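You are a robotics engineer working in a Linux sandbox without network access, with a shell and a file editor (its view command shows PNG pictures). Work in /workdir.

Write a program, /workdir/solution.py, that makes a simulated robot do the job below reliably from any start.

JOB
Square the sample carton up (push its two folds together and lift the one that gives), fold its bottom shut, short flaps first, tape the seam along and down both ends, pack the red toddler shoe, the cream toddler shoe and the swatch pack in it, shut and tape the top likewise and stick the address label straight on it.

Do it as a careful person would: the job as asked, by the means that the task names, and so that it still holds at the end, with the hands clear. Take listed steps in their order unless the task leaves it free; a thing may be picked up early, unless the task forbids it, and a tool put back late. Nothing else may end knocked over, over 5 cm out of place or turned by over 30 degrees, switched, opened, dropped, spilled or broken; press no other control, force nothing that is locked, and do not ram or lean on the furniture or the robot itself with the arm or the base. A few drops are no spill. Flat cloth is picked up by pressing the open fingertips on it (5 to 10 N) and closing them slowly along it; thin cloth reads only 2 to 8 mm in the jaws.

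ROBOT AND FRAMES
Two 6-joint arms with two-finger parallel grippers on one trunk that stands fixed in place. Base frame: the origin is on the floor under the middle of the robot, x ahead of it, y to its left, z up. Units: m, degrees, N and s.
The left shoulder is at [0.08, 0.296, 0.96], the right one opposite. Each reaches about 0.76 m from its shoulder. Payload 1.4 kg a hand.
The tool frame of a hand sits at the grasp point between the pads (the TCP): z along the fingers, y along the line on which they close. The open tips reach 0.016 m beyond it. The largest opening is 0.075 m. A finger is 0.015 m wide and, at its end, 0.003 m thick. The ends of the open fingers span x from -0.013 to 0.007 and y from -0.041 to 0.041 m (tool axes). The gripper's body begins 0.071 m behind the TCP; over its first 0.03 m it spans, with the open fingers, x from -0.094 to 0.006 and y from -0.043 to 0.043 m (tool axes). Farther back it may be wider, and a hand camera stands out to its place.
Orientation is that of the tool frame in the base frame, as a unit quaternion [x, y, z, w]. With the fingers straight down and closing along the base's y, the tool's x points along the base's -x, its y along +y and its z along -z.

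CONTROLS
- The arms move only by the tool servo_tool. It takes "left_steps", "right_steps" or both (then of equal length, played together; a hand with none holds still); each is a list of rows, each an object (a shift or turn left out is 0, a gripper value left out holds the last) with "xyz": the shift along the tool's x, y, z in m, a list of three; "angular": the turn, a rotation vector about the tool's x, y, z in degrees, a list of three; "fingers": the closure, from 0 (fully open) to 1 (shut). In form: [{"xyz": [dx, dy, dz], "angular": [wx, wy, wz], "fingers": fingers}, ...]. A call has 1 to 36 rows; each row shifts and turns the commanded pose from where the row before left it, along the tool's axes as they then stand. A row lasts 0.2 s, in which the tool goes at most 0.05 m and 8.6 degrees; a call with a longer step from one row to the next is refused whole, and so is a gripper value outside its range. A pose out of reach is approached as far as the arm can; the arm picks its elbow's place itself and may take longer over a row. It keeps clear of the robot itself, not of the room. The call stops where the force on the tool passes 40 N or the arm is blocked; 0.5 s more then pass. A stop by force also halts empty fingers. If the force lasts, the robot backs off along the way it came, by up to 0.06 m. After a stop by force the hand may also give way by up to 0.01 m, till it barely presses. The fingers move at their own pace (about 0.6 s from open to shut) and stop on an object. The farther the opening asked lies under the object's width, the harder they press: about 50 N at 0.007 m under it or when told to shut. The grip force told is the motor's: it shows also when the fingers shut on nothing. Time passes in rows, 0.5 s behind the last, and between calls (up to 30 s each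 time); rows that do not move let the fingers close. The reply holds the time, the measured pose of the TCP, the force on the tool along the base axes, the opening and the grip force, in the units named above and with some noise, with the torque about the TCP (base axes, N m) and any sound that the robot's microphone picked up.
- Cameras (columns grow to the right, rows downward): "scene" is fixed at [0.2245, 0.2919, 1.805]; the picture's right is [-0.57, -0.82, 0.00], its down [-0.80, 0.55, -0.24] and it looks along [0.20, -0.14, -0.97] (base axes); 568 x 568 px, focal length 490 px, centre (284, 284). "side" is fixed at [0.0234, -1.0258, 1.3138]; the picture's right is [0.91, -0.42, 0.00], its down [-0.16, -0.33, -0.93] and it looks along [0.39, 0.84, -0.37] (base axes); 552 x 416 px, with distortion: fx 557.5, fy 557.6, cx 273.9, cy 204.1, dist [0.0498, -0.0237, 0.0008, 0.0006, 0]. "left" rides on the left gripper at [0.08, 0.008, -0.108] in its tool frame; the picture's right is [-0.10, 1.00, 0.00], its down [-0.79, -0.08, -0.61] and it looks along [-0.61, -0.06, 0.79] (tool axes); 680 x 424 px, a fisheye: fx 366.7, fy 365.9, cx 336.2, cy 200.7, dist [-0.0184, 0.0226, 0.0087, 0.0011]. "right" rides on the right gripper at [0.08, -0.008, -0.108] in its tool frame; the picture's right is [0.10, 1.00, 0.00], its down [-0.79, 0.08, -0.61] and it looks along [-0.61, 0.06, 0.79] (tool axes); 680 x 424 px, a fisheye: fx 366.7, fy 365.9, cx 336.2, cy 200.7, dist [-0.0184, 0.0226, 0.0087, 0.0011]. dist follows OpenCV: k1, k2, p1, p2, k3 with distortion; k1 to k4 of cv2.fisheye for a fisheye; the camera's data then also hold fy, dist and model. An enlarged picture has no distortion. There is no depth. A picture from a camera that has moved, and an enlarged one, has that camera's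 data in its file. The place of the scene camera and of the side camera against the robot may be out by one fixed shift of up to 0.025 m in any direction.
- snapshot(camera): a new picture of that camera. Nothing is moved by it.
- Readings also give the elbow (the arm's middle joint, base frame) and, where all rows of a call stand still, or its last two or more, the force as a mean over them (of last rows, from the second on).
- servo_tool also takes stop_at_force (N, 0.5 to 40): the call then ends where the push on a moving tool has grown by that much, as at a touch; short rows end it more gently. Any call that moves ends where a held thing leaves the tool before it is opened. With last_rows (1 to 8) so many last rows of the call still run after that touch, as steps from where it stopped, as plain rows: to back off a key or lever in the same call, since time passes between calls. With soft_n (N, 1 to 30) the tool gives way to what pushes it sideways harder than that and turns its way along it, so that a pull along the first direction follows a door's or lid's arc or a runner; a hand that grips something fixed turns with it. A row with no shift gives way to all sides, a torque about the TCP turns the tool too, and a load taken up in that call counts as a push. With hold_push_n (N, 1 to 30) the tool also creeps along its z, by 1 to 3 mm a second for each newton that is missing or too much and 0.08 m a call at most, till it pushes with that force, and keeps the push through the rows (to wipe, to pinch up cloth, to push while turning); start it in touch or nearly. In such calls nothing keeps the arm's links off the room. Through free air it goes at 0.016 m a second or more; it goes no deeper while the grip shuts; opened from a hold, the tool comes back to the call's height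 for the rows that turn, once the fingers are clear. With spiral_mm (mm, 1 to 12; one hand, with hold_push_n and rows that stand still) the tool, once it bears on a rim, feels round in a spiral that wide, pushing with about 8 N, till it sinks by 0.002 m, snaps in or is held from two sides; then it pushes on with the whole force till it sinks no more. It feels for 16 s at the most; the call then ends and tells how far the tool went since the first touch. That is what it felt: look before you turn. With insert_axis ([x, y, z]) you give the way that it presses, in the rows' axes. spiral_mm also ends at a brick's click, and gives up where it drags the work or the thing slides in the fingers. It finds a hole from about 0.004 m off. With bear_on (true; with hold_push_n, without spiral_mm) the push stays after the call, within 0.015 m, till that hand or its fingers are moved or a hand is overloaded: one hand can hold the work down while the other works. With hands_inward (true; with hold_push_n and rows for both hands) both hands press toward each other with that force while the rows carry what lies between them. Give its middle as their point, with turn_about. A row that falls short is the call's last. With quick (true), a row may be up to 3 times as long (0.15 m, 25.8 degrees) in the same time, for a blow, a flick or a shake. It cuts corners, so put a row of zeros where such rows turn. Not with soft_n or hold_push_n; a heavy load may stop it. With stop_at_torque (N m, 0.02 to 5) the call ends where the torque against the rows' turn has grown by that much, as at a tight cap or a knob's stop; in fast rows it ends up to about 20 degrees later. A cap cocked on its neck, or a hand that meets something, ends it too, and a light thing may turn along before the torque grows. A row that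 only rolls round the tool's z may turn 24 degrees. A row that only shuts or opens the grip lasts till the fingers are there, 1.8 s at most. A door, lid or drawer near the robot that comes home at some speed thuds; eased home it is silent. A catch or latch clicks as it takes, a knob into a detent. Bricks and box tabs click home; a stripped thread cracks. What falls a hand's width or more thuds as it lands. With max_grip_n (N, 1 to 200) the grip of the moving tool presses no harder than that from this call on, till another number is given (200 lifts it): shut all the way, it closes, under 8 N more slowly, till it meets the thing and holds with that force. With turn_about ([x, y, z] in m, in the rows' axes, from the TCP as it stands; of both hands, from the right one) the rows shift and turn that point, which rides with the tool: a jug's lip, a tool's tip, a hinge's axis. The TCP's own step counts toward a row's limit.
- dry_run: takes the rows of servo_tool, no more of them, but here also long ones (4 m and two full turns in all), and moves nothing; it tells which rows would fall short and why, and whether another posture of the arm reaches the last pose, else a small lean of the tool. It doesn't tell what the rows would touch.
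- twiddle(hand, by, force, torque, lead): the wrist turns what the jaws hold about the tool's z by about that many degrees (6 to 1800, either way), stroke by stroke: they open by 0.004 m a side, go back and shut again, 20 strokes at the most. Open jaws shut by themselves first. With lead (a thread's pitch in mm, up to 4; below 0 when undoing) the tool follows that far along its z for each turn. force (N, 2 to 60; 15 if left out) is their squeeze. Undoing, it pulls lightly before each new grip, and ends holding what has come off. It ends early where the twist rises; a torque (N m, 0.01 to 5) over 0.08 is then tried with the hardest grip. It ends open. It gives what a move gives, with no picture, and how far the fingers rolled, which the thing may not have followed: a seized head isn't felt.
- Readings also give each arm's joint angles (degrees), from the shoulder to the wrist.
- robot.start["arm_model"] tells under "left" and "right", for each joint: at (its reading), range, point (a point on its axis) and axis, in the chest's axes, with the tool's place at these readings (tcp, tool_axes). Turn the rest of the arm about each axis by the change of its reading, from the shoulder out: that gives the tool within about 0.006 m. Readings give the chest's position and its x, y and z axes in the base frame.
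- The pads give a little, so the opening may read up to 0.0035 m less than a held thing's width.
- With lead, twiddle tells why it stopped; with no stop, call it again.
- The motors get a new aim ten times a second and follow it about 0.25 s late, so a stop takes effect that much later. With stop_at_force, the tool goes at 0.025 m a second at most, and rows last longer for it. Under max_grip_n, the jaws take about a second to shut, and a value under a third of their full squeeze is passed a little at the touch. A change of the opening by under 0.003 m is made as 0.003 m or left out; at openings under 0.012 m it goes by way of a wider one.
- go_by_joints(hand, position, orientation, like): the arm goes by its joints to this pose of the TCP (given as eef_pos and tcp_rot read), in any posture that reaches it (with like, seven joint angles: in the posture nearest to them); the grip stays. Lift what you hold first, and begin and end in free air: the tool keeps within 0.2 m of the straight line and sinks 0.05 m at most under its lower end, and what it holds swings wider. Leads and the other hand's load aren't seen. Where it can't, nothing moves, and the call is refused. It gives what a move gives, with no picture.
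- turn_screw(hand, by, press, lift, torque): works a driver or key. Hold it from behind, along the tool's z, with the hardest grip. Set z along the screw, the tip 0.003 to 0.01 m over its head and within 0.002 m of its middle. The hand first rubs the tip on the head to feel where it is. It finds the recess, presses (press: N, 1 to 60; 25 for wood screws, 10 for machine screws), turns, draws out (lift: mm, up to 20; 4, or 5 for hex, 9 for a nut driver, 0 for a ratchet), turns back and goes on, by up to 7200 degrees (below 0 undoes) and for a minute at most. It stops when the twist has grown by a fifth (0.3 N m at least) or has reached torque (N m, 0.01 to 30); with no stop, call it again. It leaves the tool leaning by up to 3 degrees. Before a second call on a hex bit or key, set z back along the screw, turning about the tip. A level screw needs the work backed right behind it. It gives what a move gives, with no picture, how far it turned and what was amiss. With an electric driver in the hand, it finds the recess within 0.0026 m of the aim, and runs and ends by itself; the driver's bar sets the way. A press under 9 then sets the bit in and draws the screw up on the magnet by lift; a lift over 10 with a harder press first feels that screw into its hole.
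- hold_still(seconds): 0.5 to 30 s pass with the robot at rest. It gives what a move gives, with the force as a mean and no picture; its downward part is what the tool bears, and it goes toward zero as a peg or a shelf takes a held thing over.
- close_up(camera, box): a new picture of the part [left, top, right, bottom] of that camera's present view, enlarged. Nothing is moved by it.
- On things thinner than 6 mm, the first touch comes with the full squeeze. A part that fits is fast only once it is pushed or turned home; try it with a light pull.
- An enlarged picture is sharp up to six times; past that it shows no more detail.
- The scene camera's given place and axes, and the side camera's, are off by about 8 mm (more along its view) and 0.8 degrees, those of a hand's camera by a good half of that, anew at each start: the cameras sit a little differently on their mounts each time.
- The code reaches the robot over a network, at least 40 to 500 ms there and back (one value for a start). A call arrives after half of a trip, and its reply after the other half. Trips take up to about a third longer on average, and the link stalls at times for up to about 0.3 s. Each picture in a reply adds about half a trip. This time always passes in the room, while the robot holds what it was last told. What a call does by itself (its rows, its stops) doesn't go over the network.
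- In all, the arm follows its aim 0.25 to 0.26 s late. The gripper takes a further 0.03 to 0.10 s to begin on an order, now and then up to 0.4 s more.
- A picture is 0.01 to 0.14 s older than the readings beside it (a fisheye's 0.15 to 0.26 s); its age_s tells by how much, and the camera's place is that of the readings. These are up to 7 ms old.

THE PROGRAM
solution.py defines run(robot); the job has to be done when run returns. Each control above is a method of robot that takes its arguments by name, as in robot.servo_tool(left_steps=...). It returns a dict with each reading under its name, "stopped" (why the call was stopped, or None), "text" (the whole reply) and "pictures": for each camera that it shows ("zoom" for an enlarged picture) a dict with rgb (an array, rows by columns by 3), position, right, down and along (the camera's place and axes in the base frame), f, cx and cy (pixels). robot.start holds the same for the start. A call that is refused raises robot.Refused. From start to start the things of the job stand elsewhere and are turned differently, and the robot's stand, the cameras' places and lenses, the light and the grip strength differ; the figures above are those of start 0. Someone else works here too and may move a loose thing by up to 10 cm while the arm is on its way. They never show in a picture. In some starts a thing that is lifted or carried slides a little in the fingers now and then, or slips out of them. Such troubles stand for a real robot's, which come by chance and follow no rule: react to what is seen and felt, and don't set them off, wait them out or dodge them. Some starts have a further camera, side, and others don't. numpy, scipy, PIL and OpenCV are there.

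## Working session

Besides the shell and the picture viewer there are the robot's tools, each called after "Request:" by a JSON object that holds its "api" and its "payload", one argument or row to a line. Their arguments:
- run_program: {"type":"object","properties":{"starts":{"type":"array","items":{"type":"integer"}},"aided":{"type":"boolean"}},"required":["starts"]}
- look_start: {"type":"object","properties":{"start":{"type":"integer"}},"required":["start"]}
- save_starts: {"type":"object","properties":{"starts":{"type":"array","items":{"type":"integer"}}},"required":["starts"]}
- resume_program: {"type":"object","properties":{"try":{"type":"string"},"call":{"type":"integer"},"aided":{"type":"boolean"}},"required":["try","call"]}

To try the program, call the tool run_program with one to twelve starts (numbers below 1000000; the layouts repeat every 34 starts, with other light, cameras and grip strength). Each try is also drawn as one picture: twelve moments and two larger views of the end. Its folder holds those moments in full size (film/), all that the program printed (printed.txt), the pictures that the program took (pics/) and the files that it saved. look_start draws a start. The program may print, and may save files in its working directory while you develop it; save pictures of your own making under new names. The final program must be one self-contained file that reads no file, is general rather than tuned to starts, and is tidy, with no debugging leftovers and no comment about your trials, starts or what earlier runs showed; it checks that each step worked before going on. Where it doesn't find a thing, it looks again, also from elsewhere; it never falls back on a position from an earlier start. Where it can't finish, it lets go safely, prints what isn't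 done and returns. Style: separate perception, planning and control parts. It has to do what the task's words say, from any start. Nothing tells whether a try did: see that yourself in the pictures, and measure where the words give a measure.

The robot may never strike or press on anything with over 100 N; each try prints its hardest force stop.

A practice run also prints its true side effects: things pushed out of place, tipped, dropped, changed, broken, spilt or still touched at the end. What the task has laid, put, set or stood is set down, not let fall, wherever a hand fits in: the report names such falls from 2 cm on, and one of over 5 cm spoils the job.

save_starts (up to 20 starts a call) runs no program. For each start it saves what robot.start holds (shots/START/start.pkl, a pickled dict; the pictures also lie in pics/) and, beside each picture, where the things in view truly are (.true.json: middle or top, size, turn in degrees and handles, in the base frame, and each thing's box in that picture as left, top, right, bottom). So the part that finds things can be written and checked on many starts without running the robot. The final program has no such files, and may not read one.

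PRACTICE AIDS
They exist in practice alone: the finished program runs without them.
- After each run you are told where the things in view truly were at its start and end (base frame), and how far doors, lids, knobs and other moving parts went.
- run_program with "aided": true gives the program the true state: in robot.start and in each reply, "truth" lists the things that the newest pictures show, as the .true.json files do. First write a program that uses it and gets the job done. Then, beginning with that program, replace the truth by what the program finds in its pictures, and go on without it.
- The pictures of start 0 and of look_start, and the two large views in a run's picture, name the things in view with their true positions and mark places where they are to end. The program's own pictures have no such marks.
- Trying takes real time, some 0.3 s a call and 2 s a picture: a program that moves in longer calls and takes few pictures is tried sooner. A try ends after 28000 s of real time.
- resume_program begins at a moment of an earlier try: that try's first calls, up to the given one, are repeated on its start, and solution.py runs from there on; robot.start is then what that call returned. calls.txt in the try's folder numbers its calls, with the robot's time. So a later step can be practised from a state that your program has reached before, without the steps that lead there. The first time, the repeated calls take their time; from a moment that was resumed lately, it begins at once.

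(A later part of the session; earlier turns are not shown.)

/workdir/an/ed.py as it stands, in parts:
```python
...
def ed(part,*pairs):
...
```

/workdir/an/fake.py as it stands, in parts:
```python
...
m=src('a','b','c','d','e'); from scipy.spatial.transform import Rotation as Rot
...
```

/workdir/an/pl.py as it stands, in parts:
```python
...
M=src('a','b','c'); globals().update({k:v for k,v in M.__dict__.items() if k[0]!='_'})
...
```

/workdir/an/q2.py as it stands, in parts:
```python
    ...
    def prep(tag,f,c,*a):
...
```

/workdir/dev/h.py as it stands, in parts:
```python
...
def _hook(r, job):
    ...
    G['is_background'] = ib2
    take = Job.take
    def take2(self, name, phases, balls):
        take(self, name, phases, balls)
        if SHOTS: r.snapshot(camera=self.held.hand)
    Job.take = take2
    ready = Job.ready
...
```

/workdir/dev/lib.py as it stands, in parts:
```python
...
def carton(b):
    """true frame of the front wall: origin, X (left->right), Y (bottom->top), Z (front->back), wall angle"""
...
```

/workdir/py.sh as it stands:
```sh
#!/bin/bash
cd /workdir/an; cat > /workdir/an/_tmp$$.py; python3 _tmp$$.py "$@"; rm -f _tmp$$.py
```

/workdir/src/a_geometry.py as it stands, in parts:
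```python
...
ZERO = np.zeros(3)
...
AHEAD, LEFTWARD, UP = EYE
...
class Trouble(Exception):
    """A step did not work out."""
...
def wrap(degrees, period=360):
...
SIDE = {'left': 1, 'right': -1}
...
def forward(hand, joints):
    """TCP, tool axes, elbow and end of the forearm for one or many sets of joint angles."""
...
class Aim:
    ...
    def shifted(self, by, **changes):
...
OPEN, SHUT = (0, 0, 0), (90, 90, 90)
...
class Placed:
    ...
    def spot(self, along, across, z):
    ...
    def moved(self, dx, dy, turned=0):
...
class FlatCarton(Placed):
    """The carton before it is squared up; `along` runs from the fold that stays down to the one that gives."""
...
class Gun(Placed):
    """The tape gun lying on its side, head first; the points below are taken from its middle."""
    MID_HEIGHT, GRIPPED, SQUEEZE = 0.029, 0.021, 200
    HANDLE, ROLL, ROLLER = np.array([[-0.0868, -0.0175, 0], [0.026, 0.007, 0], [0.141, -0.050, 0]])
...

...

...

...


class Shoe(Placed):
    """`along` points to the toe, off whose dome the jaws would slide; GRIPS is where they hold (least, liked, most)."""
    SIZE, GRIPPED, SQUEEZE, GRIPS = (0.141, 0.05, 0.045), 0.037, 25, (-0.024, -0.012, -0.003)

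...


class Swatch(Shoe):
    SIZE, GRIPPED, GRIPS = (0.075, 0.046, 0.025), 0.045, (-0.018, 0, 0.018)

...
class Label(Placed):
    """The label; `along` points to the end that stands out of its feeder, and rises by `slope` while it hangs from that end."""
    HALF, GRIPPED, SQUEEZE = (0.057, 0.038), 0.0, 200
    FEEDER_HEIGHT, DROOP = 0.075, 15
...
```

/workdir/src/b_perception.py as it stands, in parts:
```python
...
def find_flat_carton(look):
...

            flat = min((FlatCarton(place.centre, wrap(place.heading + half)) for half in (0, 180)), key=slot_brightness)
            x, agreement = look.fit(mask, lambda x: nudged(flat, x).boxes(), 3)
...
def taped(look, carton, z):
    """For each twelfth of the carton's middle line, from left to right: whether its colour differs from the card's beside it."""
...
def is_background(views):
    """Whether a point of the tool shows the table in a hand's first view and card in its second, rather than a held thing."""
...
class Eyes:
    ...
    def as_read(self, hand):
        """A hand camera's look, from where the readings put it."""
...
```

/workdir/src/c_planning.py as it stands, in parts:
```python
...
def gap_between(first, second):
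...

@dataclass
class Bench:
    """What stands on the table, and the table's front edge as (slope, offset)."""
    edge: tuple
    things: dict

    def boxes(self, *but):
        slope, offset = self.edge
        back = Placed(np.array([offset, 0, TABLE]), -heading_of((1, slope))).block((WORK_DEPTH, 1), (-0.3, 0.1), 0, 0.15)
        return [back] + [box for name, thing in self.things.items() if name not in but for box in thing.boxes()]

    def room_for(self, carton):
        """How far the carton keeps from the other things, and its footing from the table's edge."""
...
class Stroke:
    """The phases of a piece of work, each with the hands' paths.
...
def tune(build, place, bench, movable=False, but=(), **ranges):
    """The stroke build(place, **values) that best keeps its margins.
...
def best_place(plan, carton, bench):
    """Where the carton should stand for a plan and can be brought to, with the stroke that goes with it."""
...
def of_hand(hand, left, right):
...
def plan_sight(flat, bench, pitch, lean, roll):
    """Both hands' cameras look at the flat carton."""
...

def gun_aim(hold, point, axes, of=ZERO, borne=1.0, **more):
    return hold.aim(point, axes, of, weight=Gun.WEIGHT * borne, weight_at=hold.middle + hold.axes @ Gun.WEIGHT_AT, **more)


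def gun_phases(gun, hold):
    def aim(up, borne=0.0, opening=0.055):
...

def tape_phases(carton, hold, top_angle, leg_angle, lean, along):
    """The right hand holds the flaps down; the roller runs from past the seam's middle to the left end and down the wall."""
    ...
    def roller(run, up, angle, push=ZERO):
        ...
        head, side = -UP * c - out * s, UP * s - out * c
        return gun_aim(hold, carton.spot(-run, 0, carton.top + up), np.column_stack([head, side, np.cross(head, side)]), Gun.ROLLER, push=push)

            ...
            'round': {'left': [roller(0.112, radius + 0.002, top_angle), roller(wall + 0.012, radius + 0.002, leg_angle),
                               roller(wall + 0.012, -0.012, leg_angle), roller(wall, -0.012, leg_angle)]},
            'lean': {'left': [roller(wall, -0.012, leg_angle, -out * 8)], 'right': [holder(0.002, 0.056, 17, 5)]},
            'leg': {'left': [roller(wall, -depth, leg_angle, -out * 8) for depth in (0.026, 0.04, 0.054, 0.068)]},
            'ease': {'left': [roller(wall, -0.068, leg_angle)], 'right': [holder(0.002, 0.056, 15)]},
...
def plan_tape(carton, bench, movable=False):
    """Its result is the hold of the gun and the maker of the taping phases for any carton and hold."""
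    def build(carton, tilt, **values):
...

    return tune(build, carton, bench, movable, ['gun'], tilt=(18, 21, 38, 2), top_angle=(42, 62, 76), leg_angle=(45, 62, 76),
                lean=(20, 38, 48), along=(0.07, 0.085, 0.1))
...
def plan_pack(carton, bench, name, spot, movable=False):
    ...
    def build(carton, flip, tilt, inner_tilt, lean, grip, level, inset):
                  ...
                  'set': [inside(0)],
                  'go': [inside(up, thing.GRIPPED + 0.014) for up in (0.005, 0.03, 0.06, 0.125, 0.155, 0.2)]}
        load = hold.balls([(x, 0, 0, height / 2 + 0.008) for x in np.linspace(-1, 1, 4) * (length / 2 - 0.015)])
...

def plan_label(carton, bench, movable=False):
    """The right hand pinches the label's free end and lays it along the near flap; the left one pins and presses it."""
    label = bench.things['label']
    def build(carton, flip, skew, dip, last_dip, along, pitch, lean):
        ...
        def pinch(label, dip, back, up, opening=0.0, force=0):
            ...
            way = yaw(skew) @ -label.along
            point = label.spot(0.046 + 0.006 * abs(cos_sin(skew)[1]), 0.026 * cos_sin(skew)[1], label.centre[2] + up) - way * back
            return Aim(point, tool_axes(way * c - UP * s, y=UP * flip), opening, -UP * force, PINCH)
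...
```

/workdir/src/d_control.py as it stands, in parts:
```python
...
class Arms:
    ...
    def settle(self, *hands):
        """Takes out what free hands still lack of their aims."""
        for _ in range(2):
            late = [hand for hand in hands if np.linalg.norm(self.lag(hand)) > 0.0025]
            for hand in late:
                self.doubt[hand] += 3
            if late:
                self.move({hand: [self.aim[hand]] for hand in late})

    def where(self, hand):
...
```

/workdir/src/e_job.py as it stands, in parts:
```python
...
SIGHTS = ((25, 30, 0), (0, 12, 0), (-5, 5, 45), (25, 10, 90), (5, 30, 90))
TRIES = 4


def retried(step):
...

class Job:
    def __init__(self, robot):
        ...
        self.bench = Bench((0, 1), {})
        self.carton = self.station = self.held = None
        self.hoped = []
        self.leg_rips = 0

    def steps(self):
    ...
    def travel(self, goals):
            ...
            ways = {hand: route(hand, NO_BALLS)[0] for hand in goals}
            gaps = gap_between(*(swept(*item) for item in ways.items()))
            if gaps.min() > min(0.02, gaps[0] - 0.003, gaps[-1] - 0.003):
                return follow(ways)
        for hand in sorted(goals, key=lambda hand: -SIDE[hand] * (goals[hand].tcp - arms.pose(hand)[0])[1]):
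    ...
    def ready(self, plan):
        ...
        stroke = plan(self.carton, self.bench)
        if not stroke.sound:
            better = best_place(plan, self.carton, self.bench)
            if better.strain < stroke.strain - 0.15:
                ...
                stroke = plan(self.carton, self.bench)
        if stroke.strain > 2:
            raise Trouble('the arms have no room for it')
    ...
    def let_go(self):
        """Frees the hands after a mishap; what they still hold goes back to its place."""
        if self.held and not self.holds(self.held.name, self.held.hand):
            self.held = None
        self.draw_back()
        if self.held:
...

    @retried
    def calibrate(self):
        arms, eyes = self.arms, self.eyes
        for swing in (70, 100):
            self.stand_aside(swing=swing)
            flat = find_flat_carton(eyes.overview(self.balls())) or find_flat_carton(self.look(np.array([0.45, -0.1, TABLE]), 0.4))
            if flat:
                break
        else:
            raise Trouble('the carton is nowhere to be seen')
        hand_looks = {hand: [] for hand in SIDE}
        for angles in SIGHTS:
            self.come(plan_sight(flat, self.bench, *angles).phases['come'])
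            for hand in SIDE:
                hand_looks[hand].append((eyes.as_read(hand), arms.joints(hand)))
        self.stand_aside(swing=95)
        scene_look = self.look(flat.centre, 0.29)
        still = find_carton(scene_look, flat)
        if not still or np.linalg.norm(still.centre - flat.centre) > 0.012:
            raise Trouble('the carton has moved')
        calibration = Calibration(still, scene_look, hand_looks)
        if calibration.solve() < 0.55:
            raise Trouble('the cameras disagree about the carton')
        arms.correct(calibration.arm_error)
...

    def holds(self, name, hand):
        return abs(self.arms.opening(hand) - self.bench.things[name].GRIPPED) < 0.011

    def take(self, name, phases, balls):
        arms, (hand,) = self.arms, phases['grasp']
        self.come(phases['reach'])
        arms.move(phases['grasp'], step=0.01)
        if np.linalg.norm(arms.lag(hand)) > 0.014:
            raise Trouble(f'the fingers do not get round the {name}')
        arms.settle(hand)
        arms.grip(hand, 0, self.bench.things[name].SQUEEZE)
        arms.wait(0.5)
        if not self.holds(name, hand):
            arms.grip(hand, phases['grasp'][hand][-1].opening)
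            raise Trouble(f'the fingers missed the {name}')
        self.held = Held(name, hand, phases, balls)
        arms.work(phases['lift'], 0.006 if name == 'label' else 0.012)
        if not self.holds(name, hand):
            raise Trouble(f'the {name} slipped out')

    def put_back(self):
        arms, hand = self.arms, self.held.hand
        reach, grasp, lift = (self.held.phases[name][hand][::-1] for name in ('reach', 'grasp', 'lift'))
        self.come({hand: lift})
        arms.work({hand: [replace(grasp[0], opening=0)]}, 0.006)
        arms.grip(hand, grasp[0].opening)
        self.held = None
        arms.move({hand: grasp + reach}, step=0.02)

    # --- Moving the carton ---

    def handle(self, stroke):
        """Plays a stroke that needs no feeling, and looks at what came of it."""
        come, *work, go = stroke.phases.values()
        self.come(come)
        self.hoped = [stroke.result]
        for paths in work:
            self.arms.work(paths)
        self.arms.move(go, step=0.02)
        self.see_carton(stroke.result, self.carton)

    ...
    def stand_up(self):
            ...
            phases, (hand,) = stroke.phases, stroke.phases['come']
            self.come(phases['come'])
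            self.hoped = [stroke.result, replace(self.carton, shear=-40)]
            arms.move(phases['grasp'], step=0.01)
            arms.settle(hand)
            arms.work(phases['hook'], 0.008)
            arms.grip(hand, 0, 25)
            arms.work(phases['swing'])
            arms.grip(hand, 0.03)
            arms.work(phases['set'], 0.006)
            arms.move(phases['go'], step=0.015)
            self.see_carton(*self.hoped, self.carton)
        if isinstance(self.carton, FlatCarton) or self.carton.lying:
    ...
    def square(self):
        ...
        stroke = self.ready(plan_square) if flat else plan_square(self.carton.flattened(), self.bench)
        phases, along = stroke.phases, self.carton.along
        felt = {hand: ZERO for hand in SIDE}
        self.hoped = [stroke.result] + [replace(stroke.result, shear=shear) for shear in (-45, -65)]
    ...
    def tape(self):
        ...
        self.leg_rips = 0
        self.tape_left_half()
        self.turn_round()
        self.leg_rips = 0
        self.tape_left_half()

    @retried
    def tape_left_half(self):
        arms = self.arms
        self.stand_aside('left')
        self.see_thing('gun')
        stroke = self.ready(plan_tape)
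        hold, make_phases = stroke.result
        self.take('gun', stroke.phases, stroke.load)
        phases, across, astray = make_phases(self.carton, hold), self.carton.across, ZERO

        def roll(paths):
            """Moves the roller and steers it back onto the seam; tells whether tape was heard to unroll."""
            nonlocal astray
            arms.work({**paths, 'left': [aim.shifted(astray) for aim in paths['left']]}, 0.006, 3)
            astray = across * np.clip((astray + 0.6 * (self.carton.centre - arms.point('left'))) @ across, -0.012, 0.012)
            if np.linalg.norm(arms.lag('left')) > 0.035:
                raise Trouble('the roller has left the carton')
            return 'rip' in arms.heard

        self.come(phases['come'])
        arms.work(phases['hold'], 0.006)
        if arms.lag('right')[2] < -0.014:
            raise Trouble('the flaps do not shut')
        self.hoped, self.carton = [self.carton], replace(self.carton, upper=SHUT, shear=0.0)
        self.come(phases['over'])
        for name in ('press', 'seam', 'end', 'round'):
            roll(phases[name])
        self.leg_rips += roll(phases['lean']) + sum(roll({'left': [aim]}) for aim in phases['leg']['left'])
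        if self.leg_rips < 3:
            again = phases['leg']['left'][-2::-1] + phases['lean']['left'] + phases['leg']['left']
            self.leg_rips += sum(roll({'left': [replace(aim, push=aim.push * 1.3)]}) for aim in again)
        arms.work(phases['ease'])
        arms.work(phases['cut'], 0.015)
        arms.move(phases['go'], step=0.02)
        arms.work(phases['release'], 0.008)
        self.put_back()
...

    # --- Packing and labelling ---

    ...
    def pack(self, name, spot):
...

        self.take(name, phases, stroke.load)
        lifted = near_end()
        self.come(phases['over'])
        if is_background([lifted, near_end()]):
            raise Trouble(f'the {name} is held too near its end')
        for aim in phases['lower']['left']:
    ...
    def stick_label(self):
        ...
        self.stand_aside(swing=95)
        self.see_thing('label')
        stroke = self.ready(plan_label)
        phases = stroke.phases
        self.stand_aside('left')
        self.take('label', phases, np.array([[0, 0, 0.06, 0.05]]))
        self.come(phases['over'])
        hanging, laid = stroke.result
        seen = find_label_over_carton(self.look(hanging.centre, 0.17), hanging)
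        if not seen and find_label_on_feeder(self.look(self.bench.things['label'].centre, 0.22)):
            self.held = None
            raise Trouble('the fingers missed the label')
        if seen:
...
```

```bash
cd /workdir && cat an/legs.py && cd an && python3 legs.py 051 2>&1 | tail -40; cat ../u.sh; cat ed.py
```

```text
from pl import *
import re,glob
H={}; exec(open('../dev/h.py').read().split('def _true_carton')[1].split('def _mm')[0].join(['def _true_carton','']),M.__dict__,H)
for d in sorted(glob.glob('../runs/%s_start*'%sys.argv[1])):
    L=load(d[8:]); c0=L[0][1]['call']; tr=[l for l in open(d+'/trace.txt') if 'H[' in l and re.search('roll\.|CUT|come.tape_left_half.* l\[',l)]
    T={};C=[];c=None
    for e in L:
        t=names(e[2].get('truth')); T.update(t); c=H['_true_carton'](T,set(t)) or c; C.append(c)
    out=[]
    for l in tr+['999 come']:
        i=int(l.split()[0])
        if 'come' in l:
            if out: print(d[17:],i0,' '.join(out[:7]+[''.join(o[o.index('R'):] if 'R' in o else '.' for o in out[7:-1])]+out[-1:]))
            out=[]; i0=i
            if i==999: break
        g=names(L[i-c0][2].get('truth')).get('red tape gun'); c=C[i-c0]
        h=wrap(heading_of(c[2][:,0])+90,180)-90; ac=yaw(h)[:,1]
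        out.append('%d/%d,%d%s'%((g['centre']-c[1])@ac*1000,round(wrap(g['yaw']-h,180)),g['tilt']-90,'R'*l.count('rip')) if g else '?')
71 183 -3/0,0 -5/0,0R -6/-1,0RR -2/-2,-1RR 3/0,-1 0/1,-1R -1/1,0R .R. -1/0,0
71 473 3/-1,1  3/-1,1
71 474 3/0,1  3/0,1
71 475 3/-1,0 1/-1,0R 2/-2,0RR 5/-2,-1RR 10/-1,-2 9/-1,-1R 8/-1,-1R RRR 5/-1,-1
71 539 1/-1,0  1/-1,0
71 540 2/-1,0  2/-1,0
71 541 0/-2,-1 -2/-1,0R 1/-2,-1RR 4/-1,-1RR 8/0,-2 7/0,-1R 6/0,-1R RRR 2/-1,-1
72 104 3/0,1  3/0,1
72 105 3/0,1  3/0,1
72 106 4/-1,0 1/-1,0R 3/-2,0RR 6/-2,-1RR 7/-1,-2R 8/-1,-2R 8/-1,-1 R.....R.R.. 0/0,-1
72 168 3/0,0  3/0,0
72 169 2/0,0 0/0,-1R 2/-2,-1RR 3/-2,-1RR 7/-1,-1 5/-1,-1R 4/-1,0R .R. 0/-1,0
72 400 0/0,1  0/0,1
72 401 0/0,1  0/0,1
72 402 0/0,0 -2/0,0R -3/-2,-1RR 0/-2,-1RR 1/-1,-1 1/0,-1R 2/0,-1R RRR -2/0,-1
72 463 2/0,1  2/0,1
72 464 2/0,1  2/0,1
72 465 2/0,1 0/0,0R 2/-2,-1RR 4/-2,-2RR 6/0,-2R 4/0,-1 5/-1,-1R RRR 0/0,-1
73 102 7/4,2  7/4,2
73 103 7/5,1  7/5,1
73 104 8/4,1 6/4,2 7/3,1RR 8/3,1RR 13/6,2 11/6,2 6/6,2 ........... 7/5,1
73 149 -3/0,1  -3/0,1
73 150 -2/0,1  -2/0,1
73 151 -2/-1,0 -3/-1,0R -2/-2,0RR -1/-2,0RR 3/0,0 1/0,0R -1/0,0R R.. -1/0,0
73 216 0/0,0 0/1,1R -2/-1,0RR 0/-1,0RR 5/2,0 2/2,0R 0/2,1R .R. 0/0,1
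73 441 1/-1,1  1/-1,1
73 442 2/0,0  2/0,0
73 443 2/-1,0 0/-1,0R 1/-2,-1R 5/-2,0RR 5/-1,-1 5/-1,-1R 7/-1,-1R .RRR 1/0,-1
73 509 4/5,3  4/5,3
73 510 4/4,2  4/4,2
73 511 4/4,2 2/5,2R 2/3,1RR 6/3,1RR 7/4,0R 7/4,0 7/4,0 ....R...... 2/5,0
73 561 1/0,1  1/0,1
73 562 2/0,1  2/0,1
73 563 2/0,0 0/0,0R 3/-2,-1RR 6/-2,-1RR 6/0,-1 4/1,0R 3/1,0R .RRR 1/-1,-1
83 116 6/-1,0  6/-1,0
83 117 5/-1,0  5/-1,0
83 118 6/-1,0 5/-1,0R 4/-3,0R 9/-3,-1RR 13/-1,-1 9/-1,-1R 9/-1,-1R R.. 5/-1,-1
83 180 2/0,0  2/0,0
83 181 2/-1,0  2/-1,0
83 182 3/0,0 3/-1,0R 0/-3,0RR 7/-4,-1RR 10/-1,0 5/-1,0R 7/-1,-1R R.. 2/0,0
#!/bin/bash
/workdir/t.sh "$@" | sed -E 's/ w(89|9[012])//; s/ t-?(89|90) / /; s/ b:(89|90|-),(89|90|-),(89|90|-),(89|90|-)//; s/\.ROUND\././' | awk '{k=""; if(match($0,/ c\[[^]]*\] h-?[0-9]*/)){k=substr($0,RSTART,RLENGTH); if(k==p) $0=substr($0,1,RSTART-1) substr($0,RSTART+RLENGTH); p=k} if(match($0,/ t:[-0-9,]*/)){k=substr($0,RSTART,RLENGTH); if(k==q) $0=substr($0,1,RSTART-1) substr($0,RSTART+RLENGTH); q=k} print}' | cut -c1-125
import glob
def ed(part,*pairs):
    f=glob.glob(f'/workdir/src/{part}_*.py')[0] if len(part)==1 else '/workdir/'+part; s=open(f).read()
    for a,b in zip(pairs[::2],pairs[1::2]):
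        if isinstance(a,tuple):
            assert s.count(a[0])==1,(s.count(a[0]),a[0]); i=s.index(a[0]); j=s.index(a[1],i+1) if a[1] else len(s); s=s[:i]+b+s[j:]
        else:
            assert s.count(a)==1,(s.count(a),a); s=s.replace(a,b)
    open(f,'w').write(s)
```

```bash
cd /workdir && cp -r src bak/src_c9 && grep -l "see.pkl" an/*.py; cat an/ck.py | head -40; grep -h "grip right" runs/05[01]*/trace.txt | cut -c1-60; grep -l "shots" an/*.py
```

```text
from pl import *
import pickle
class _Any:
    def __init__(s,*a,**k): pass
def ck(run,call):
    class U(pickle.Unpickler):
        def persistent_load(s,i): return None if i=='robot' else getattr(M,i,None) or type(i,(_Any,),{})
    return U(open(f'/workdir/runs/{run}/ck{call}.pkl','rb')).load()[1]
BN=['tip']*2+['fing']*8+['palm']*6+['wr1','wr2','stalk','cam']+['motor','fend','f8','f6','f4','bulge','elb','u1','u2','u3','u4']
def nearest(b,boxes):
    d=np.min([x.distance(b[:,:3])-b[:,3] for x in boxes],0); o={}
    for n,v in zip(BN,d): o[n]=min(o.get(n,999),round(v*1000))
    return {k:v for k,v in o.items() if v<25}
581 grip right 0.000 -> 0.0003 ('address label', True, 'in t
596 grip right 0.011 -> 0.0109 ('address label', True, 'in t
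 59 grip right 0.000 -> 0.0031 ('address label', True, 'in t
 61 grip right 0.030 -> 0.0300 ('address label', True, 'in t
538 grip right 0.000 -> 0.0043 ('address label', True, 'in t
555 grip right 0.011 -> 0.0111 ('address label', True, 'in t
 72 grip right 0.000 -> 0.0030 ('red tape gun', True, 'in to
 74 grip right 0.030 -> 0.0300 ('address label', True, 'in t
582 grip right 0.000 -> 0.0004 ('address label', True, 'in t
597 grip right 0.011 -> 0.0111 ('address label', True, 'in t
 59 grip right 0.000 -> 0.0031 ('address label', True, 'in t
 61 grip right 0.030 -> 0.0299 ('address label', True, 'in t
501 grip right 0.000 -> 0.0003 ('address label', True, 'in t
517 grip right 0.011 -> 0.0107 ('address label', True, 'in t
an/c3.py
an/c7.py
an/fake.py
an/l2.py
an/lay.py
an/mklay.py
```

```bash
cd /workdir && ./py.sh <<'E'
from ed import ed
ed('a', "MID_HEIGHT, GRIPPED, SQUEEZE = 0.029, 0.021, 200", "MID_HEIGHT, GRIPPED, SQUEEZE = 0.029, (0.015, 0.028), 200",
 "(0.141, 0.05, 0.045), 0.037, 25,", "(0.141, 0.05, 0.045), (0.026, 0.048), 25,",
 "(0.075, 0.046, 0.025), 0.045,", "(0.075, 0.046, 0.025), (0.034, 0.056),",
 "(0.057, 0.038), 0.0, 200", "(0.057, 0.038), (-0.001, 0.002), 200")
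ed('c', "thing.GRIPPED + 0.014", "thing.GRIPPED[1] + 0.003",
 ("def gun_phases(", "def tape_phases"), '''def gun_phases(gun, tilt):
    def aim(up, borne=0.0, opening=0.055):
        return gun_aim(tilt, gun.middle + UP * up, gun.axes, borne=borne, opening=opening)

    return {'reach': {'left': [aim(0.1), aim(0.05)]}, 'grasp': {'left': [aim(0)]}, 'lift': {'left': [aim(0.014, 1, 0), aim(0.07, 1, 0)]}}


''',
 '''def gun_aim(hold, point, axes, of=ZERO, borne=1.0, **more):
''', '''def gun_aim(tilt, point, axes, of=ZERO, borne=1.0, **more):
    hold = Hold.at(GUN_GRIP, tilt)
''',
 "def tape_phases(carton, hold, top_angle", "def tape_phases(carton, tilt, top_angle",
 "return gun_aim(hold, carton.spot(-run", "return gun_aim(tilt, carton.spot(-run",
 "roller(wall + 0.012, -0.012, leg_angle), roller(wall, -0.012, leg_angle)]},", "roller(wall + 0.012, -0.015, leg_angle), roller(wall, -0.015, leg_angle)]},",
 "[roller(wall, -0.012, leg_angle, -out * 8)]", "[roller(wall, -0.015, leg_angle, -out * 8)]",
 "(0.026, 0.04, 0.054, 0.068)", "(0.028, 0.041, 0.054, 0.068)",
 ('    """Its result is the hold of the gun', "    return tune(build, carton, bench, movable, ['gun'], tilt"),
 '''    """Its result is the fingers' tilt on the gun, and the maker of the taping phases for any tilt."""
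    def build(carton, tilt, **values):
        maker = partial(tape_phases, carton, **values)
        *taping, release = maker(tilt).items()
        phases = dict([*taping, *gun_phases(bench.things['gun'], tilt).items(), release])
        return Stroke(phases, replace(carton, upper=SHUT).boxes(), load=Hold.at(GUN_GRIP, tilt).balls(GUN_BALLS), result=(tilt, maker))

''')
ed('e',
 ('@dataclass\nclass Held', 'class Job'), '''@dataclass
class Held:
    """A thing in a hand, with balls round it, the place where it belongs and the phases that would take it from there."""
    name: str
    hand: str
    balls: np.ndarray
    home: Placed
    phases: dict


''',
 '''        self.hoped = []
        self.leg_rips = 0
''', '''        self.hoped, self.homes = [], {}
        self.strip_laid = False
        self.label_edge = 0.0
''',
 ("            gaps = gap_between(*(swept", "                return follow(ways)"),
 '''            first, second = (swept(*item) for item in ways.items())
            gaps = gap_between(first, second)
            out_of_step = np.r_[gap_between(first[3:], second[:-3]), gap_between(first[:-3], second[3:])]
            if min(*gaps, *out_of_step) > min(0.03, gaps[0] - 0.003, gaps[-1] - 0.003):
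''',
 ("        if not stroke.sound:\n            better", "        if stroke.strain > 2:"),
 '''        for _ in range(2):
            better = stroke if stroke.sound else best_place(plan, self.carton, self.bench)
            if better.strain > stroke.strain - 0.15:
                break
            self.shift(better.place)
            stroke = plan(self.carton, self.bench)
''',
 '''        if self.held and not self.holds(self.held.name, self.held.hand):
            self.held = None
''', '''        if self.held and not self.holds(self.held.name, self.held.hand):
            self.homes[self.held.name], self.held = self.held.home, None
''',
 ("        for angles in SIGHTS:", "        self.stand_aside(swing=95)\n        scene_look"),
 '''        for angles in SIGHTS:
            stroke = plan_sight(flat, self.bench, *angles)
            with suppress(Blocked):
                if stroke.strain < 1.5:
                    self.come(stroke.phases['come'])
                    for hand in SIDE:
                        hand_looks[hand].append((eyes.as_read(hand), arms.joints(hand)))
        if len(hand_looks['left']) < 3:
            raise Trouble('the hands do not get a sight of the carton')
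''',
 ("    def holds(self", "    # --- Moving the carton"),
 '''    def holds(self, name, hand):
        least, most = self.bench.things[name].GRIPPED
        return least < self.arms.opening(hand) < most

    def seize(self, name, phases):
        """Shuts the fingers on a thing and gives the width between them; if that is not the thing's, the hand goes back."""
        arms, (hand,) = self.arms, phases['grasp']
        self.come(phases['reach'])
        arms.move(phases['grasp'], step=0.01)
        if np.linalg.norm(arms.lag(hand)) > 0.014:
            raise Trouble(f'the fingers do not get round the {name}')
        arms.settle(hand)
        arms.grip(hand, 0, self.bench.things[name].SQUEEZE)
        arms.wait(0.5)

    def release(self, phases):
        """Opens the fingers and takes the hand back the way it came for a thing."""
        (hand,) = phases['grasp']
        way = (phases['reach'][hand] + phases['grasp'][hand])[::-1]
        self.arms.grip(hand, way[0].opening)
        self.held = None
        self.arms.move({hand: way}, step=0.02)

    def take(self, name, phases, balls):
        arms, (hand,), thing = self.arms, phases['grasp'], self.bench.things[name]
        self.come(phases['reach'])
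        arms.move(phases['grasp'], step=0.01)
        if np.linalg.norm(arms.lag(hand)) > 0.014:
            raise Trouble(f'the fingers do not get round the {name}')
        arms.settle(hand)
        arms.grip(hand, 0, thing.SQUEEZE)
        arms.wait(0.5)
        if not self.holds(name, hand):
            self.release(phases)
            raise Missed(f'the fingers missed the {name}')
        self.held = Held(name, hand, balls, self.homes.pop(name, thing), phases)
        arms.work(phases['lift'], 0.006 if name == 'label' else 0.012)
        if not self.holds(name, hand):
            raise Trouble(f'the {name} slipped out')

    def put_back(self):
        hand, phases = self.held.hand, self.held.phases
        self.come({hand: phases['lift'][hand][::-1]})
        self.arms.work({hand: [replace(phases['grasp'][hand][-1], opening=0)]}, 0.006)
        self.bench.things[self.held.name] = self.held.home
        self.release(phases)

''')
E
cat an/l2.py | head -30; cat an/pl.py
```

```text
import glob,json
def truth(s):
    T={}
    for f in glob.glob(f'/workdir/shots/{s}/pics/*.true.json'):
        for t in json.load(open(f))['things']:
            n=t['name']
            if n=='toddler shoe': n='red shoe' if t['size'][2]<0.0445 else 'cream shoe'
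            T[n.replace('sample carton ','')]=t
    return T
if __name__=='__main__':
    for s in range(34):
        T=truth(s); m=[k for k in ('inside','red shoe','cream shoe','swatch pack','address label','red tape gun') if k not in T]
        if m: print(s,m)
import os; os.environ['OMP_NUM_THREADS']=os.environ['OPENBLAS_NUM_THREADS']='1'
from log import *
import json,time
M=src('a','b','c'); globals().update({k:v for k,v in M.__dict__.items() if k[0]!='_'})
LAY=json.load(open('/workdir/an/layouts.json'))
def layout(s):
    d=LAY[str(s)]; P=lambda C,k,o=0:C(np.array(d[k][0]),d[k][1]+o)
    return P(FlatCarton,'flat'),Bench(tuple(d['edge']),{'gun':P(Gun,'red tape gun'),'label':P(Label,'address label',-90),'red shoe':P(Shoe,'red shoe'),'cream shoe':P(Shoe,'cream shoe'),'swatch pack':P(Swatch,'swatch pack')})
_tune=M.tune
def tune2(build,place,bench,movable=False,but=(),**r):
    last={}
    def b2(p,**v): last.update(v); return build(p,**v)
    s=_tune(b2,place,bench,movable,but,**r); s.values={k:round(float(v),3 if abs(v)<1.01 else 0) for k,v in last.items()}; s.values.update(getattr(build,'keywords',{})); s.bench=bench; s.but=but; return s
M.tune=tune2
_rep=M.replace
def rep2(o,**k):
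    n=_rep(o,**k)
    if hasattr(o,'values'): n.values,n.bench,n.but=o.values,o.bench,o.but
    return n
M.replace=rep2
def explain(s,lim=.6):
    names=[n for n,p in s.phases.items() for i in range(max(len(x) for x in p.values()))]; out=[]; arms=[]
    def add(tag,v):
        if v.max()>lim: out.append('%s@%s %.1f'%(tag,names[v.argmax()],v.max()))
    for h,t in s.tracks().items():
        q,sl=inverse(h,np.array([a.tcp for a in t]),np.array([a.axes for a in t])); b=arm_balls(h,q,[a.opening for a in t]); i=sl.argmin()
        m=np.minimum(q[i]-JOINT_LOW,JOINT_HIGH-q[i]); add(h[0]+':'+('q%d=%d'%(m.argmin()+1,q[i][m.argmin()]) if m.min()<=sl[i]+1e-6 else 'reach'),1-sl/JOINT_MARGIN)
        for n,th in s.bench.things.items():
            if n not in s.but: add(h[0]+':'+n,1-gap_to_boxes(b,th.boxes())/CLEARANCE)
        add(h[0]+':back',1-gap_to_boxes(b,s.bench.boxes()[:1])/CLEARANCE); add(h[0]+':work',1-(gap_to_boxes(b[:,s.bare:],s.work)+s.snug)/CLEARANCE); add(h[0]+':rt',1-gap_to_robot_and_table(b)/CLEARANCE)
        arms.append(arm_balls(h,q,[a.opening for a in t],s.load if h=='left' else NO_BALLS))
    if len(arms)==2: add('arms',1-(gap_between(*arms)-.004)/CLEARANCE)
    out+=['gap%d %.1f'%(i,1-g/CLEARANCE) for i,g in enumerate(s.gaps) if 1-g/CLEARANCE>lim]
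    return ' '.join(out)
def pl(p): return '(%.2f %.2f %d)'%(*p.centre[:2],p.heading)
def show(s,v=False): return '%.1f %s %s'%(s.strain,explain(s),s.values if v else '')
def pmap(f,L):
    import multiprocessing as mp
    with mp.Pool(2) as p:
        for r in p.imap(f,L): print(r,flush=True)
```

```bash
cd /workdir && ./py.sh <<'E'
from ed import ed
ed('e',
 ('@dataclass\nclass Held', 'class Job'), '''class Missed(Trouble):
    """The fingers have shut on something of the wrong width."""


@dataclass
class Held:
    """A thing in a hand, with the phases that take it from its place and balls round it."""
    name: str
    hand: str
    phases: dict
    balls: np.ndarray


''',
 '''        self.carton = self.station = self.held = None
        self.hoped, self.homes = [], {}
''', '''        self.carton = self.station = self.held = self.gun_home = None
        self.hoped = []
''',
 "            self.homes[self.held.name], self.held = self.held.home, None\n", "            self.held = None\n",
 ("    def seize(self", "    # --- Moving the carton"),
 '''    def grasp(self, name, phases):
        arms, (hand,) = self.arms, phases['grasp']
        self.come(phases['reach'])
        arms.move(phases['grasp'], step=0.01)
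        if np.linalg.norm(arms.lag(hand)) > 0.014:
            raise Trouble(f'the fingers do not get round the {name}')
        arms.settle(hand)
        arms.grip(hand, 0, self.bench.things[name].SQUEEZE)
        arms.wait(0.5)
        if not self.holds(name, hand):
            self.release(phases)
            raise Missed(f'the fingers missed the {name}')

    def lift(self, held, paths, step=0.012):
        self.held = held
        self.arms.work(paths, step)
        if not self.holds(held.name, held.hand):
            raise Trouble(f'the {held.name} slipped out')

    def release(self, phases):
        """Opens the fingers and takes the hand back the way that it came for a thing."""
        (hand,) = phases['grasp']
        way = (phases['reach'][hand] + phases['grasp'][hand])[::-1]
        self.arms.grip(hand, way[0].opening)
        self.held = None
        self.arms.move({hand: way}, step=0.02)

    def put_back(self):
        hand, phases = self.held.hand, self.held.phases
        self.come({hand: phases['lift'][hand][::-1]})
        self.arms.work({hand: [replace(phases['grasp'][hand][-1], opening=0)]}, 0.006)
        self.release(phases)

''',
 ("    @retried\n    def shift(self", "    @retried\n    def stand_up"),
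 '''    @retried
    def shift(self, goal):
        """Brings the carton as close to the goal as the hands can."""
        def distance(carton):
            return math.hypot((goal.heading - carton.heading) / 7, np.linalg.norm((goal.centre - carton.centre)[:2]) / 0.016)

        flat = isinstance(goal, FlatCarton)
        for _ in range(7):
            if distance(self.carton) < 1:
                return
            stroke = (plan_drag if flat else plan_shift)(self.carton, self.bench, goal)
            if distance(stroke.result) > distance(self.carton) - 0.5:
                return
            (self.drag if flat else self.handle)(stroke)

    def turn_round(self):
        goal = self.carton.moved(0, 0, 180)
        self.shift(goal)
        if abs(self.carton.heading - goal.heading) > 60:
            raise Trouble('the carton does not turn round')
        self.carton = self.carton.moved(0, 0, -180)

''',
 '''            self.come(phases['come'])
            self.hoped = [stroke.result, replace(self.carton, shear=-40)]
''', '''            self.stand_aside(of_hand(hand, 'right', 'left'))
            self.hoped = [stroke.result, replace(self.carton, shear=-40)]
            self.come(phases['come'])
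            if arms.lag(hand)[2] < -0.008:
                raise Trouble('a finger rests on the flap')
''',
 '''            arms.grip(hand, 0, 25)
            arms.work(phases['swing'])
''', '''            arms.grip(hand, 0, 25)
            if arms.opening(hand) < 0.0015:
                arms.move({hand: (phases['come'][hand] + phases['grasp'][hand])[::-1]})
                raise Trouble('the fingers missed the flap')
            arms.work(phases['swing'])
''',
 '''        phases, along = stroke.phases, self.carton.along
        felt = {hand''', '''        if stroke.strain > 3:
            raise Trouble('the arms have no room for it')
        phases, along = stroke.phases, self.carton.along
        felt = {hand''',
 ("        self.leg_rips = 0\n        self.tape_left_half()\n        self.turn", "    # --- Packing and labelling"),
 '''        self.tape_left_half()
        self.turn_round()
        self.tape_left_half()

    @retried
    def tape_left_half(self):
        arms = self.arms
        self.stand_aside('left')
        gun = self.see_thing('gun')
        stroke = self.ready(plan_tape)
        phases, (tilt, make_phases) = stroke.phases, stroke.result
        self.come(phases['come'])
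        arms.work(phases['hold'], 0.006)
        if arms.lag('right')[2] < -0.014:
            raise Trouble('the flaps do not shut')
        self.hoped, self.carton = [self.carton], replace(self.carton, upper=SHUT, shear=0.0)
        self.grasp('gun', phases)
        self.bench.things['gun'] = self.gun_home = self.gun_home or gun
        self.lift(Held('gun', 'left', gun_phases(self.gun_home, tilt), stroke.load), phases['lift'])
        for droop in (0, GUN_DROOP):
            self.strip_laid = self.strip_laid or self.lay_strip(make_phases(tilt + droop))
        self.put_back()
        self.gun_home = None
        arms.work(phases['release'], 0.008)
        self.see_carton(self.carton, *self.hoped)
        laid, self.strip_laid = self.strip_laid, False
        if self.carton.upper != SHUT or not all(taped(self.look(self.carton.middle, 0.2), self.carton, self.carton.top)[:6]):
            raise Trouble('the tape does not cover the seam')
        if not laid:
            raise Trouble('the tape does not run down the end')

    def lay_strip(self, phases):
        """Runs the roller along the seam and down the end; tells whether tape was heard to unroll all the way down."""
        arms, across = self.arms, self.carton.across
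        astray = higher = 0.0

        def roll(paths):
            nonlocal astray
            arms.work({**paths, 'left': [aim.shifted(across * astray + UP * higher) for aim in paths['left']]}, 0.006, 3)
            astray = np.clip(astray + 0.6 * (self.carton.centre - arms.point('left')) @ across, -0.012, 0.012)
            if np.linalg.norm(arms.lag('left')) > 0.035:
                raise Trouble('the roller has left the carton')
            return arms.heard

        self.come(phases['over'])
        for name in ('press', 'seam', 'end'):
            roll(phases[name])
        higher = -arms.lag('left')[2].clip(-0.012, 0.012)
        heard = roll(phases['round']) + roll(phases['lean']) + ''.join(roll({'left': [aim]}) for aim in phases['leg']['left'])
        arms.work(phases['ease'])
        arms.work(phases['cut'], 0.015)
        arms.move(phases['go'], step=0.02)
        return heard.split('snap')[0].count('rip') >= 3

''',
 "TRIES = 4\n", "TRIES = 4\nGUN_DROOP = 5\n",
 '''        self.take(name, phases, stroke.load)
        lifted = near_end()
        self.come(phases['over'])
        if is_background([lifted, near_end()]):
''', '''        self.grasp(name, phases)
        self.lift(Held(name, 'left', phases, stroke.load), phases['lift'])
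        lifted = near_end() if 'shoe' in name else None
        self.come(phases['over'])
        if lifted and is_background([lifted, near_end()]):
''',
 '''        self.see_thing('label')
        stroke = self.ready(plan_label)
        phases = stroke.phases
        self.stand_aside('left')
        self.take('label', phases, np.array([[0, 0, 0.06, 0.05]]))
''', '''        self.see_thing('label')
        stroke = self.ready(partial(plan_label, bite=self.label_bite))
        phases = stroke.phases
        self.stand_aside('left')
        try:
            self.grasp('label', phases)
        except Missed:
            self.label_bite -= 0.006
            raise
        self.lift(Held('label', 'right', phases, np.array([[0, 0, 0.06, 0.05]])), phases['lift'], 0.006)
''',
 '''            self.held = None
            raise Trouble('the fingers missed the label')''', '''            self.held, self.label_bite = None, self.label_bite + 0.005
            raise Trouble('the fingers missed the label')''',
 "self.label_edge = 0.0", "self.label_bite = 0.011")
ed('c', "def plan_label(carton, bench, movable=False):", "def plan_label(carton, bench, bite, movable=False):",
 "label.spot(0.046 + 0.006", "label.spot(label.HALF[0] - bite + 0.006",
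 "The right hand pinches the label's free end and lays", "The right hand pinches `bite` of the label's free end and lays")
ed('dev/h.py', '''    take = Job.take
    def take2(self, name, phases, balls):
        take(self, name, phases, balls)
''', '''    take = Job.lift
    def take2(self, *a):
        take(self, *a)
''', "Job.take = take2", "Job.lift = take2")
E
grep -h heard runs/051_start71/calls.txt | head -3; ./py.sh <<'E'
from pl import *
L=load('051_start71')
for e in L[183:196]:
    print([l for l in e[2].get('text','').splitlines() if 'heard' in l])
E
cat an/q2.py; cat an/fake.py
```

```text
[]
['heard: rip']
['heard: rip, rip']
['heard: rip, rip']
[]
['heard: rip']
['heard: rip']
[]
['heard: rip']
[]
[]
['heard: snap']
[]
from pl import *
def one(n):
    flat,bench=layout(n); out=[]; t0=time.time()
    def move(c,g,f):
        for i in range(5):
            if abs(g.heading-c.heading)<4 and np.linalg.norm((g.centre-c.centre)[:2])<.008: break
            s=f(c,bench,g); c=s.result
            if not s.sound: out.append('  [mv %s]'%show(s))
        if i>1 and i!=3: out.append('x%d'%i)
        return replace(c,heading=wrap(c.heading+80,180)-80) if f is plan_shift else c
    def prep(tag,f,c,*a):
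        s=f(c,bench,*a)
        if not s.sound:
            m=best_place(lambda c,b,movable:f(c,b,*a,movable=movable),c,bench)
            if m.strain<s.strain-.15:
                out.append('%s %.1f>%s'%(tag,s.strain,pl(m.place))); s=f(move(c,m.place,plan_drag if tag=='sq' else plan_shift),bench,*a)
        if not s.sound: out.append('!%s %s'%(tag,show(s)))
        if tag=='lab': out.append('sk %d %d'%(s.values['flip'],s.values['skew']))
        return s
    c=prep('sq',plan_square,flat).result
    st=plan_tape(Carton(np.array([.40,bench.things['gun'].centre[1]-.25,0]),-85,SHUT),bench,True).place
    s=plan_stand(c,bench,st); c=s.result
    if not s.sound: out.append('!stand '+show(s))
    b=plan_bend(c,bench); c=b.result
    if not b.sound: out.append('!bend '+show(b))
    if os.environ.get('ST'): return '%2d %s %s %d %d %d '%(n,pl(c),s.values['hand'][0],s.values['first'],s.values['last'],s.values['lean'])+' | '.join(o for o in out if o[0]=='!')
    c=prep('sh',plan_short_flaps,c,150).result; c=prep('lo',plan_long_flaps,c).result; c=replace(prep('tape0',plan_tape,c).place,upper=SHUT)
    c=move(c,c.moved(0,0,180),plan_shift)
    c=prep('tip1',plan_tip,c,st).result;c=prep('tip2',plan_tip,c,st).result
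    for k,sp in (('swatch pack',(.081,0)),('red shoe',(.041,.034)),('cream shoe',(.041,-.031))):
        c=prep(k[:3],plan_pack,c,k,sp).place; del bench.things[k]
        if k[0]=='s': c=move(c,c.moved(0,0,180),plan_shift)
    c=prep('sh',plan_short_flaps,c,108).result; c=prep('str',plan_straddle,c).result; c=prep('lo',plan_long_flaps,c).result; c=replace(prep('tape1',plan_tape,c).place,upper=SHUT)
    c=move(c,c.moved(0,0,180),plan_shift); prep('lab',plan_label,c)
    return '%2d %2ds '%(n,time.time()-t0)+' | '.join(out)
pmap(one,[int(a) for a in sys.argv[1:]] or range(34))
"""dry check of the job with an ideal robot and ideal sight"""
from pl import *
import pl as PL
m=src('a','b','c','d','e'); from scipy.spatial.transform import Rotation as Rot
def one(n):
    flat,bench=layout(n); cv=lambda o:getattr(m,type(o).__name__)(o.centre,o.heading); out=[]
    class Fake:
        class Refused(Exception): pass
        def __init__(s): s.start=pickle.load(open(f'/workdir/shots/{n}/start.pkl','rb')); s.r=dict(s.start,text='heard rip',stopped=None); s.calls=0
        def servo_tool(s,**kw):
            for h in SIDE:
                p=np.array(s.r[h+'_eef_pos']); R=Rot.from_quat(s.r[h+'_tcp_rot'])
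                for row in kw.get(h+'_steps',[]):
                    p=p+R.apply(row.get('xyz',[0,0,0])); R=R*Rot.from_rotvec(np.radians(row.get('angular',[0,0,0])))
                    if 'fingers' in row: s.r[h+'_grip_width']=(1-row['fingers'])*.075 or {22:.04,200:.02}.get(kw.get('max_grip_n'),0)
                s.r[h+'_eef_pos']=p; s.r[h+'_tcp_rot']=R.as_quat(); s.r[h+'_joint angles']=np.insert(inverse(h,p,R.as_matrix())[0],2,0)
            s.calls+=1; s.r['time']+=.8+.2*len(kw.get('left_steps') or kw['right_steps']); return dict(s.r)
        def hold_still(s,seconds): s.r['time']+=seconds; return dict(s.r)
    r=Fake(); m.JOINT_FRICTION=m.JOINT_FRICTION*0; m.JOINT_STIFFNESS=m.JOINT_STIFFNESS*0+1e3; j=m.Job(r)
    def sc(e,*a): j.carton=e
    j.see_carton=sc; j.see_thing=lambda n,*a:j.bench.things[n]; j.look=lambda *a:None; m.find_label_over_carton=lambda l,e:e; j.hand_view=lambda h:None; m.is_background=lambda v:False; m.taped=lambda *a:[True]*12; j.holds=lambda *a:True
    fr=M.find_route
    def fr2(*a):
        w=fr(*a)
        if w[1]>.003: out.append('[route %s %d]'%(a[0][0],w[1]*1000))
        return w
    m.find_route=fr2
    j.stand_aside(swing=70)
    for a in m.SIGHTS: j.come(m.plan_sight(cv(flat),j.bench,*a).phases['come'])
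    j.stand_aside(swing=95); j.carton=cv(flat); j.bench=m.Bench(bench.edge,{k:cv(v) for k,v in bench.things.items()}); t0=time.time()
    for i,(name,step) in list(enumerate(j.steps()))[1:]:
        out.append('%d:%d'%(i,r.r['time']))
        try: step()
        except m.Trouble as e: out.append('TROUBLE %s'%e); break
    return '%d cpu %d calls %d '%(n,time.time()-t0,r.calls)+' '.join(out)
pmap(one,[int(a) for a in sys.argv[1:]] or range(34))
```

```bash
cd /workdir && ./py.sh <<'E'
from ed import ed
ed('b', "FlatCarton(place.centre, wrap(place.heading + half)) for half in (0, 180)", "FlatCarton(place.centre, wrap(place.heading + half) - 90) for half in (90, 270)")
ed('an/q2.py', "prep('lab',plan_label,c)", "prep('lab',plan_label,c,.011)")
ed('an/fake.py', "{22:.04,200:.02}", "{25:.04,200:.02}",
 "        if w[1]>.003: out.append('[route %s %d]'%(a[0][0],w[1]*1000))\n", "        if w[1]>.003: out.append('[route %s %d]'%(a[0][0],w[1]*1000))\n        z=forward(a[0],w[0])[0][:,2]\n        if len(a[4]) and z.max()>max(z[0],z[-1])+.07: out.append('[high %s %.2f]'%(j.held.name[:3],z.max()))\n",
 "out.append('%d:%d'%(i,r.r['time']))", "out.append('%d:'%i)",
 "    return '%d cpu %d calls %d '%(n,time.time()-t0,r.calls)+' '.join(out)", "    out=[o for o,p in zip(out,out[1:]+[':']) if not(o[-1]==p[-1]==':')]\n    return '%d cpu %d calls %d t %d '%(n,time.time()-t0,r.calls,r.r['time'])+' '.join(out)",
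 "    fr=M.find_route\n", '''    fr=M.find_route; hd=m.Job.handle
    def h2(s):
        if s.strain>1.1: out.append('[handle %.1f]'%s.strain)
        if 'squeeze' in s.phases and s.result.lying==j.carton.lying:
            w=np.r_[(s.result.centre-j.carton.centre)[:2],s.result.heading-j.carton.heading]; g=np.min([j.bench.room_for(j.carton.moved(*w*k)) for k in np.linspace(0,1,9)],0)
            if g[0]<-.02 or g[1]<-.003: out.append('[room %d %d]'%tuple(g*1000))
        hd(j,s)
    j.handle=h2
    def r2(p):
        s=m.Job.ready(j,p)
        if s.strain>1: out.append('[strain %.1f]'%s.strain)
        return s
    j.ready=r2
''')
E
cd an && time python3 fake.py 2>&1 | cut -c1-260
```

```text
Still running in the background as job /tmp/bash_jobs.1000/4bdc2fdf5a6f (pid 9544).
```

```bash
cd /workdir && cat /tmp/bash_jobs.1000/4bdc2fdf5a6f/stdout; ls -t an/*.py | head -30 | tr '\n' ' '; cat an/log.py; ls runs | sed 's/_start.*//' | uniq -c | awk '$1>2{printf "%s:%s ",$2,$1}'
```

```text
an/fake.py an/q2.py an/legs.py an/ck.py an/am.py an/q6.py an/q5.py an/q4.py an/q3.py an/p6.py an/p2.py an/p5.py an/p4.py an/ed.py an/p3.py an/show.py an/pl.py an/q1.py an/mklay.py an/l2.py an/p1.py an/c7.py an/c6.py an/c5.py an/c4.py an/c3.py an/c2.py an/c1.py an/log.py an/s6.py import pickle,cv2,numpy as np,sys
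np.set_printoptions(precision=4,suppress=True,linewidth=170)
def load(run):
    L=[]
    with open(f'/workdir/runs/{run}/log.pkl','rb') as f:
        while True:
            try: L.append(pickle.load(f))
            except Exception: break
    return L
def pic(e):
    p=dict(list(e[2]['pictures'].values())[0]); p['rgb']=cv2.imdecode(p['rgb'],1); return p
def names(tr):
    T={}
    for t in tr or []:
        n=t['name']
        if n=='toddler shoe': n='red shoe' if t['size'][2]<0.0445 else 'cream shoe'
        T[n.replace('sample carton ','')]=t
    return T
def sheet(ims,cols,size,out='/workdir/pics/a.png'):
    ims=[cv2.resize(np.ascontiguousarray(i),size,interpolation=cv2.INTER_AREA) for i in ims]; ims+=[ims[0]*0]*(-len(ims)%cols)
    cv2.imwrite(out,np.vstack([np.hstack(ims[i:i+cols]) for i in range(0,len(ims),cols)])[...,::-1])
def src(*parts):
    import glob,types
    m=types.ModuleType('sol'); sys.modules['sol']=m
    for p in parts:
        f=glob.glob(f'/workdir/src/{p}_*.py')[0]; exec(compile(open(f).read(),f,'exec'),m.__dict__)
    return m
007:3 018:3 036:4 037:3 038:4 039:6 051:10 
```

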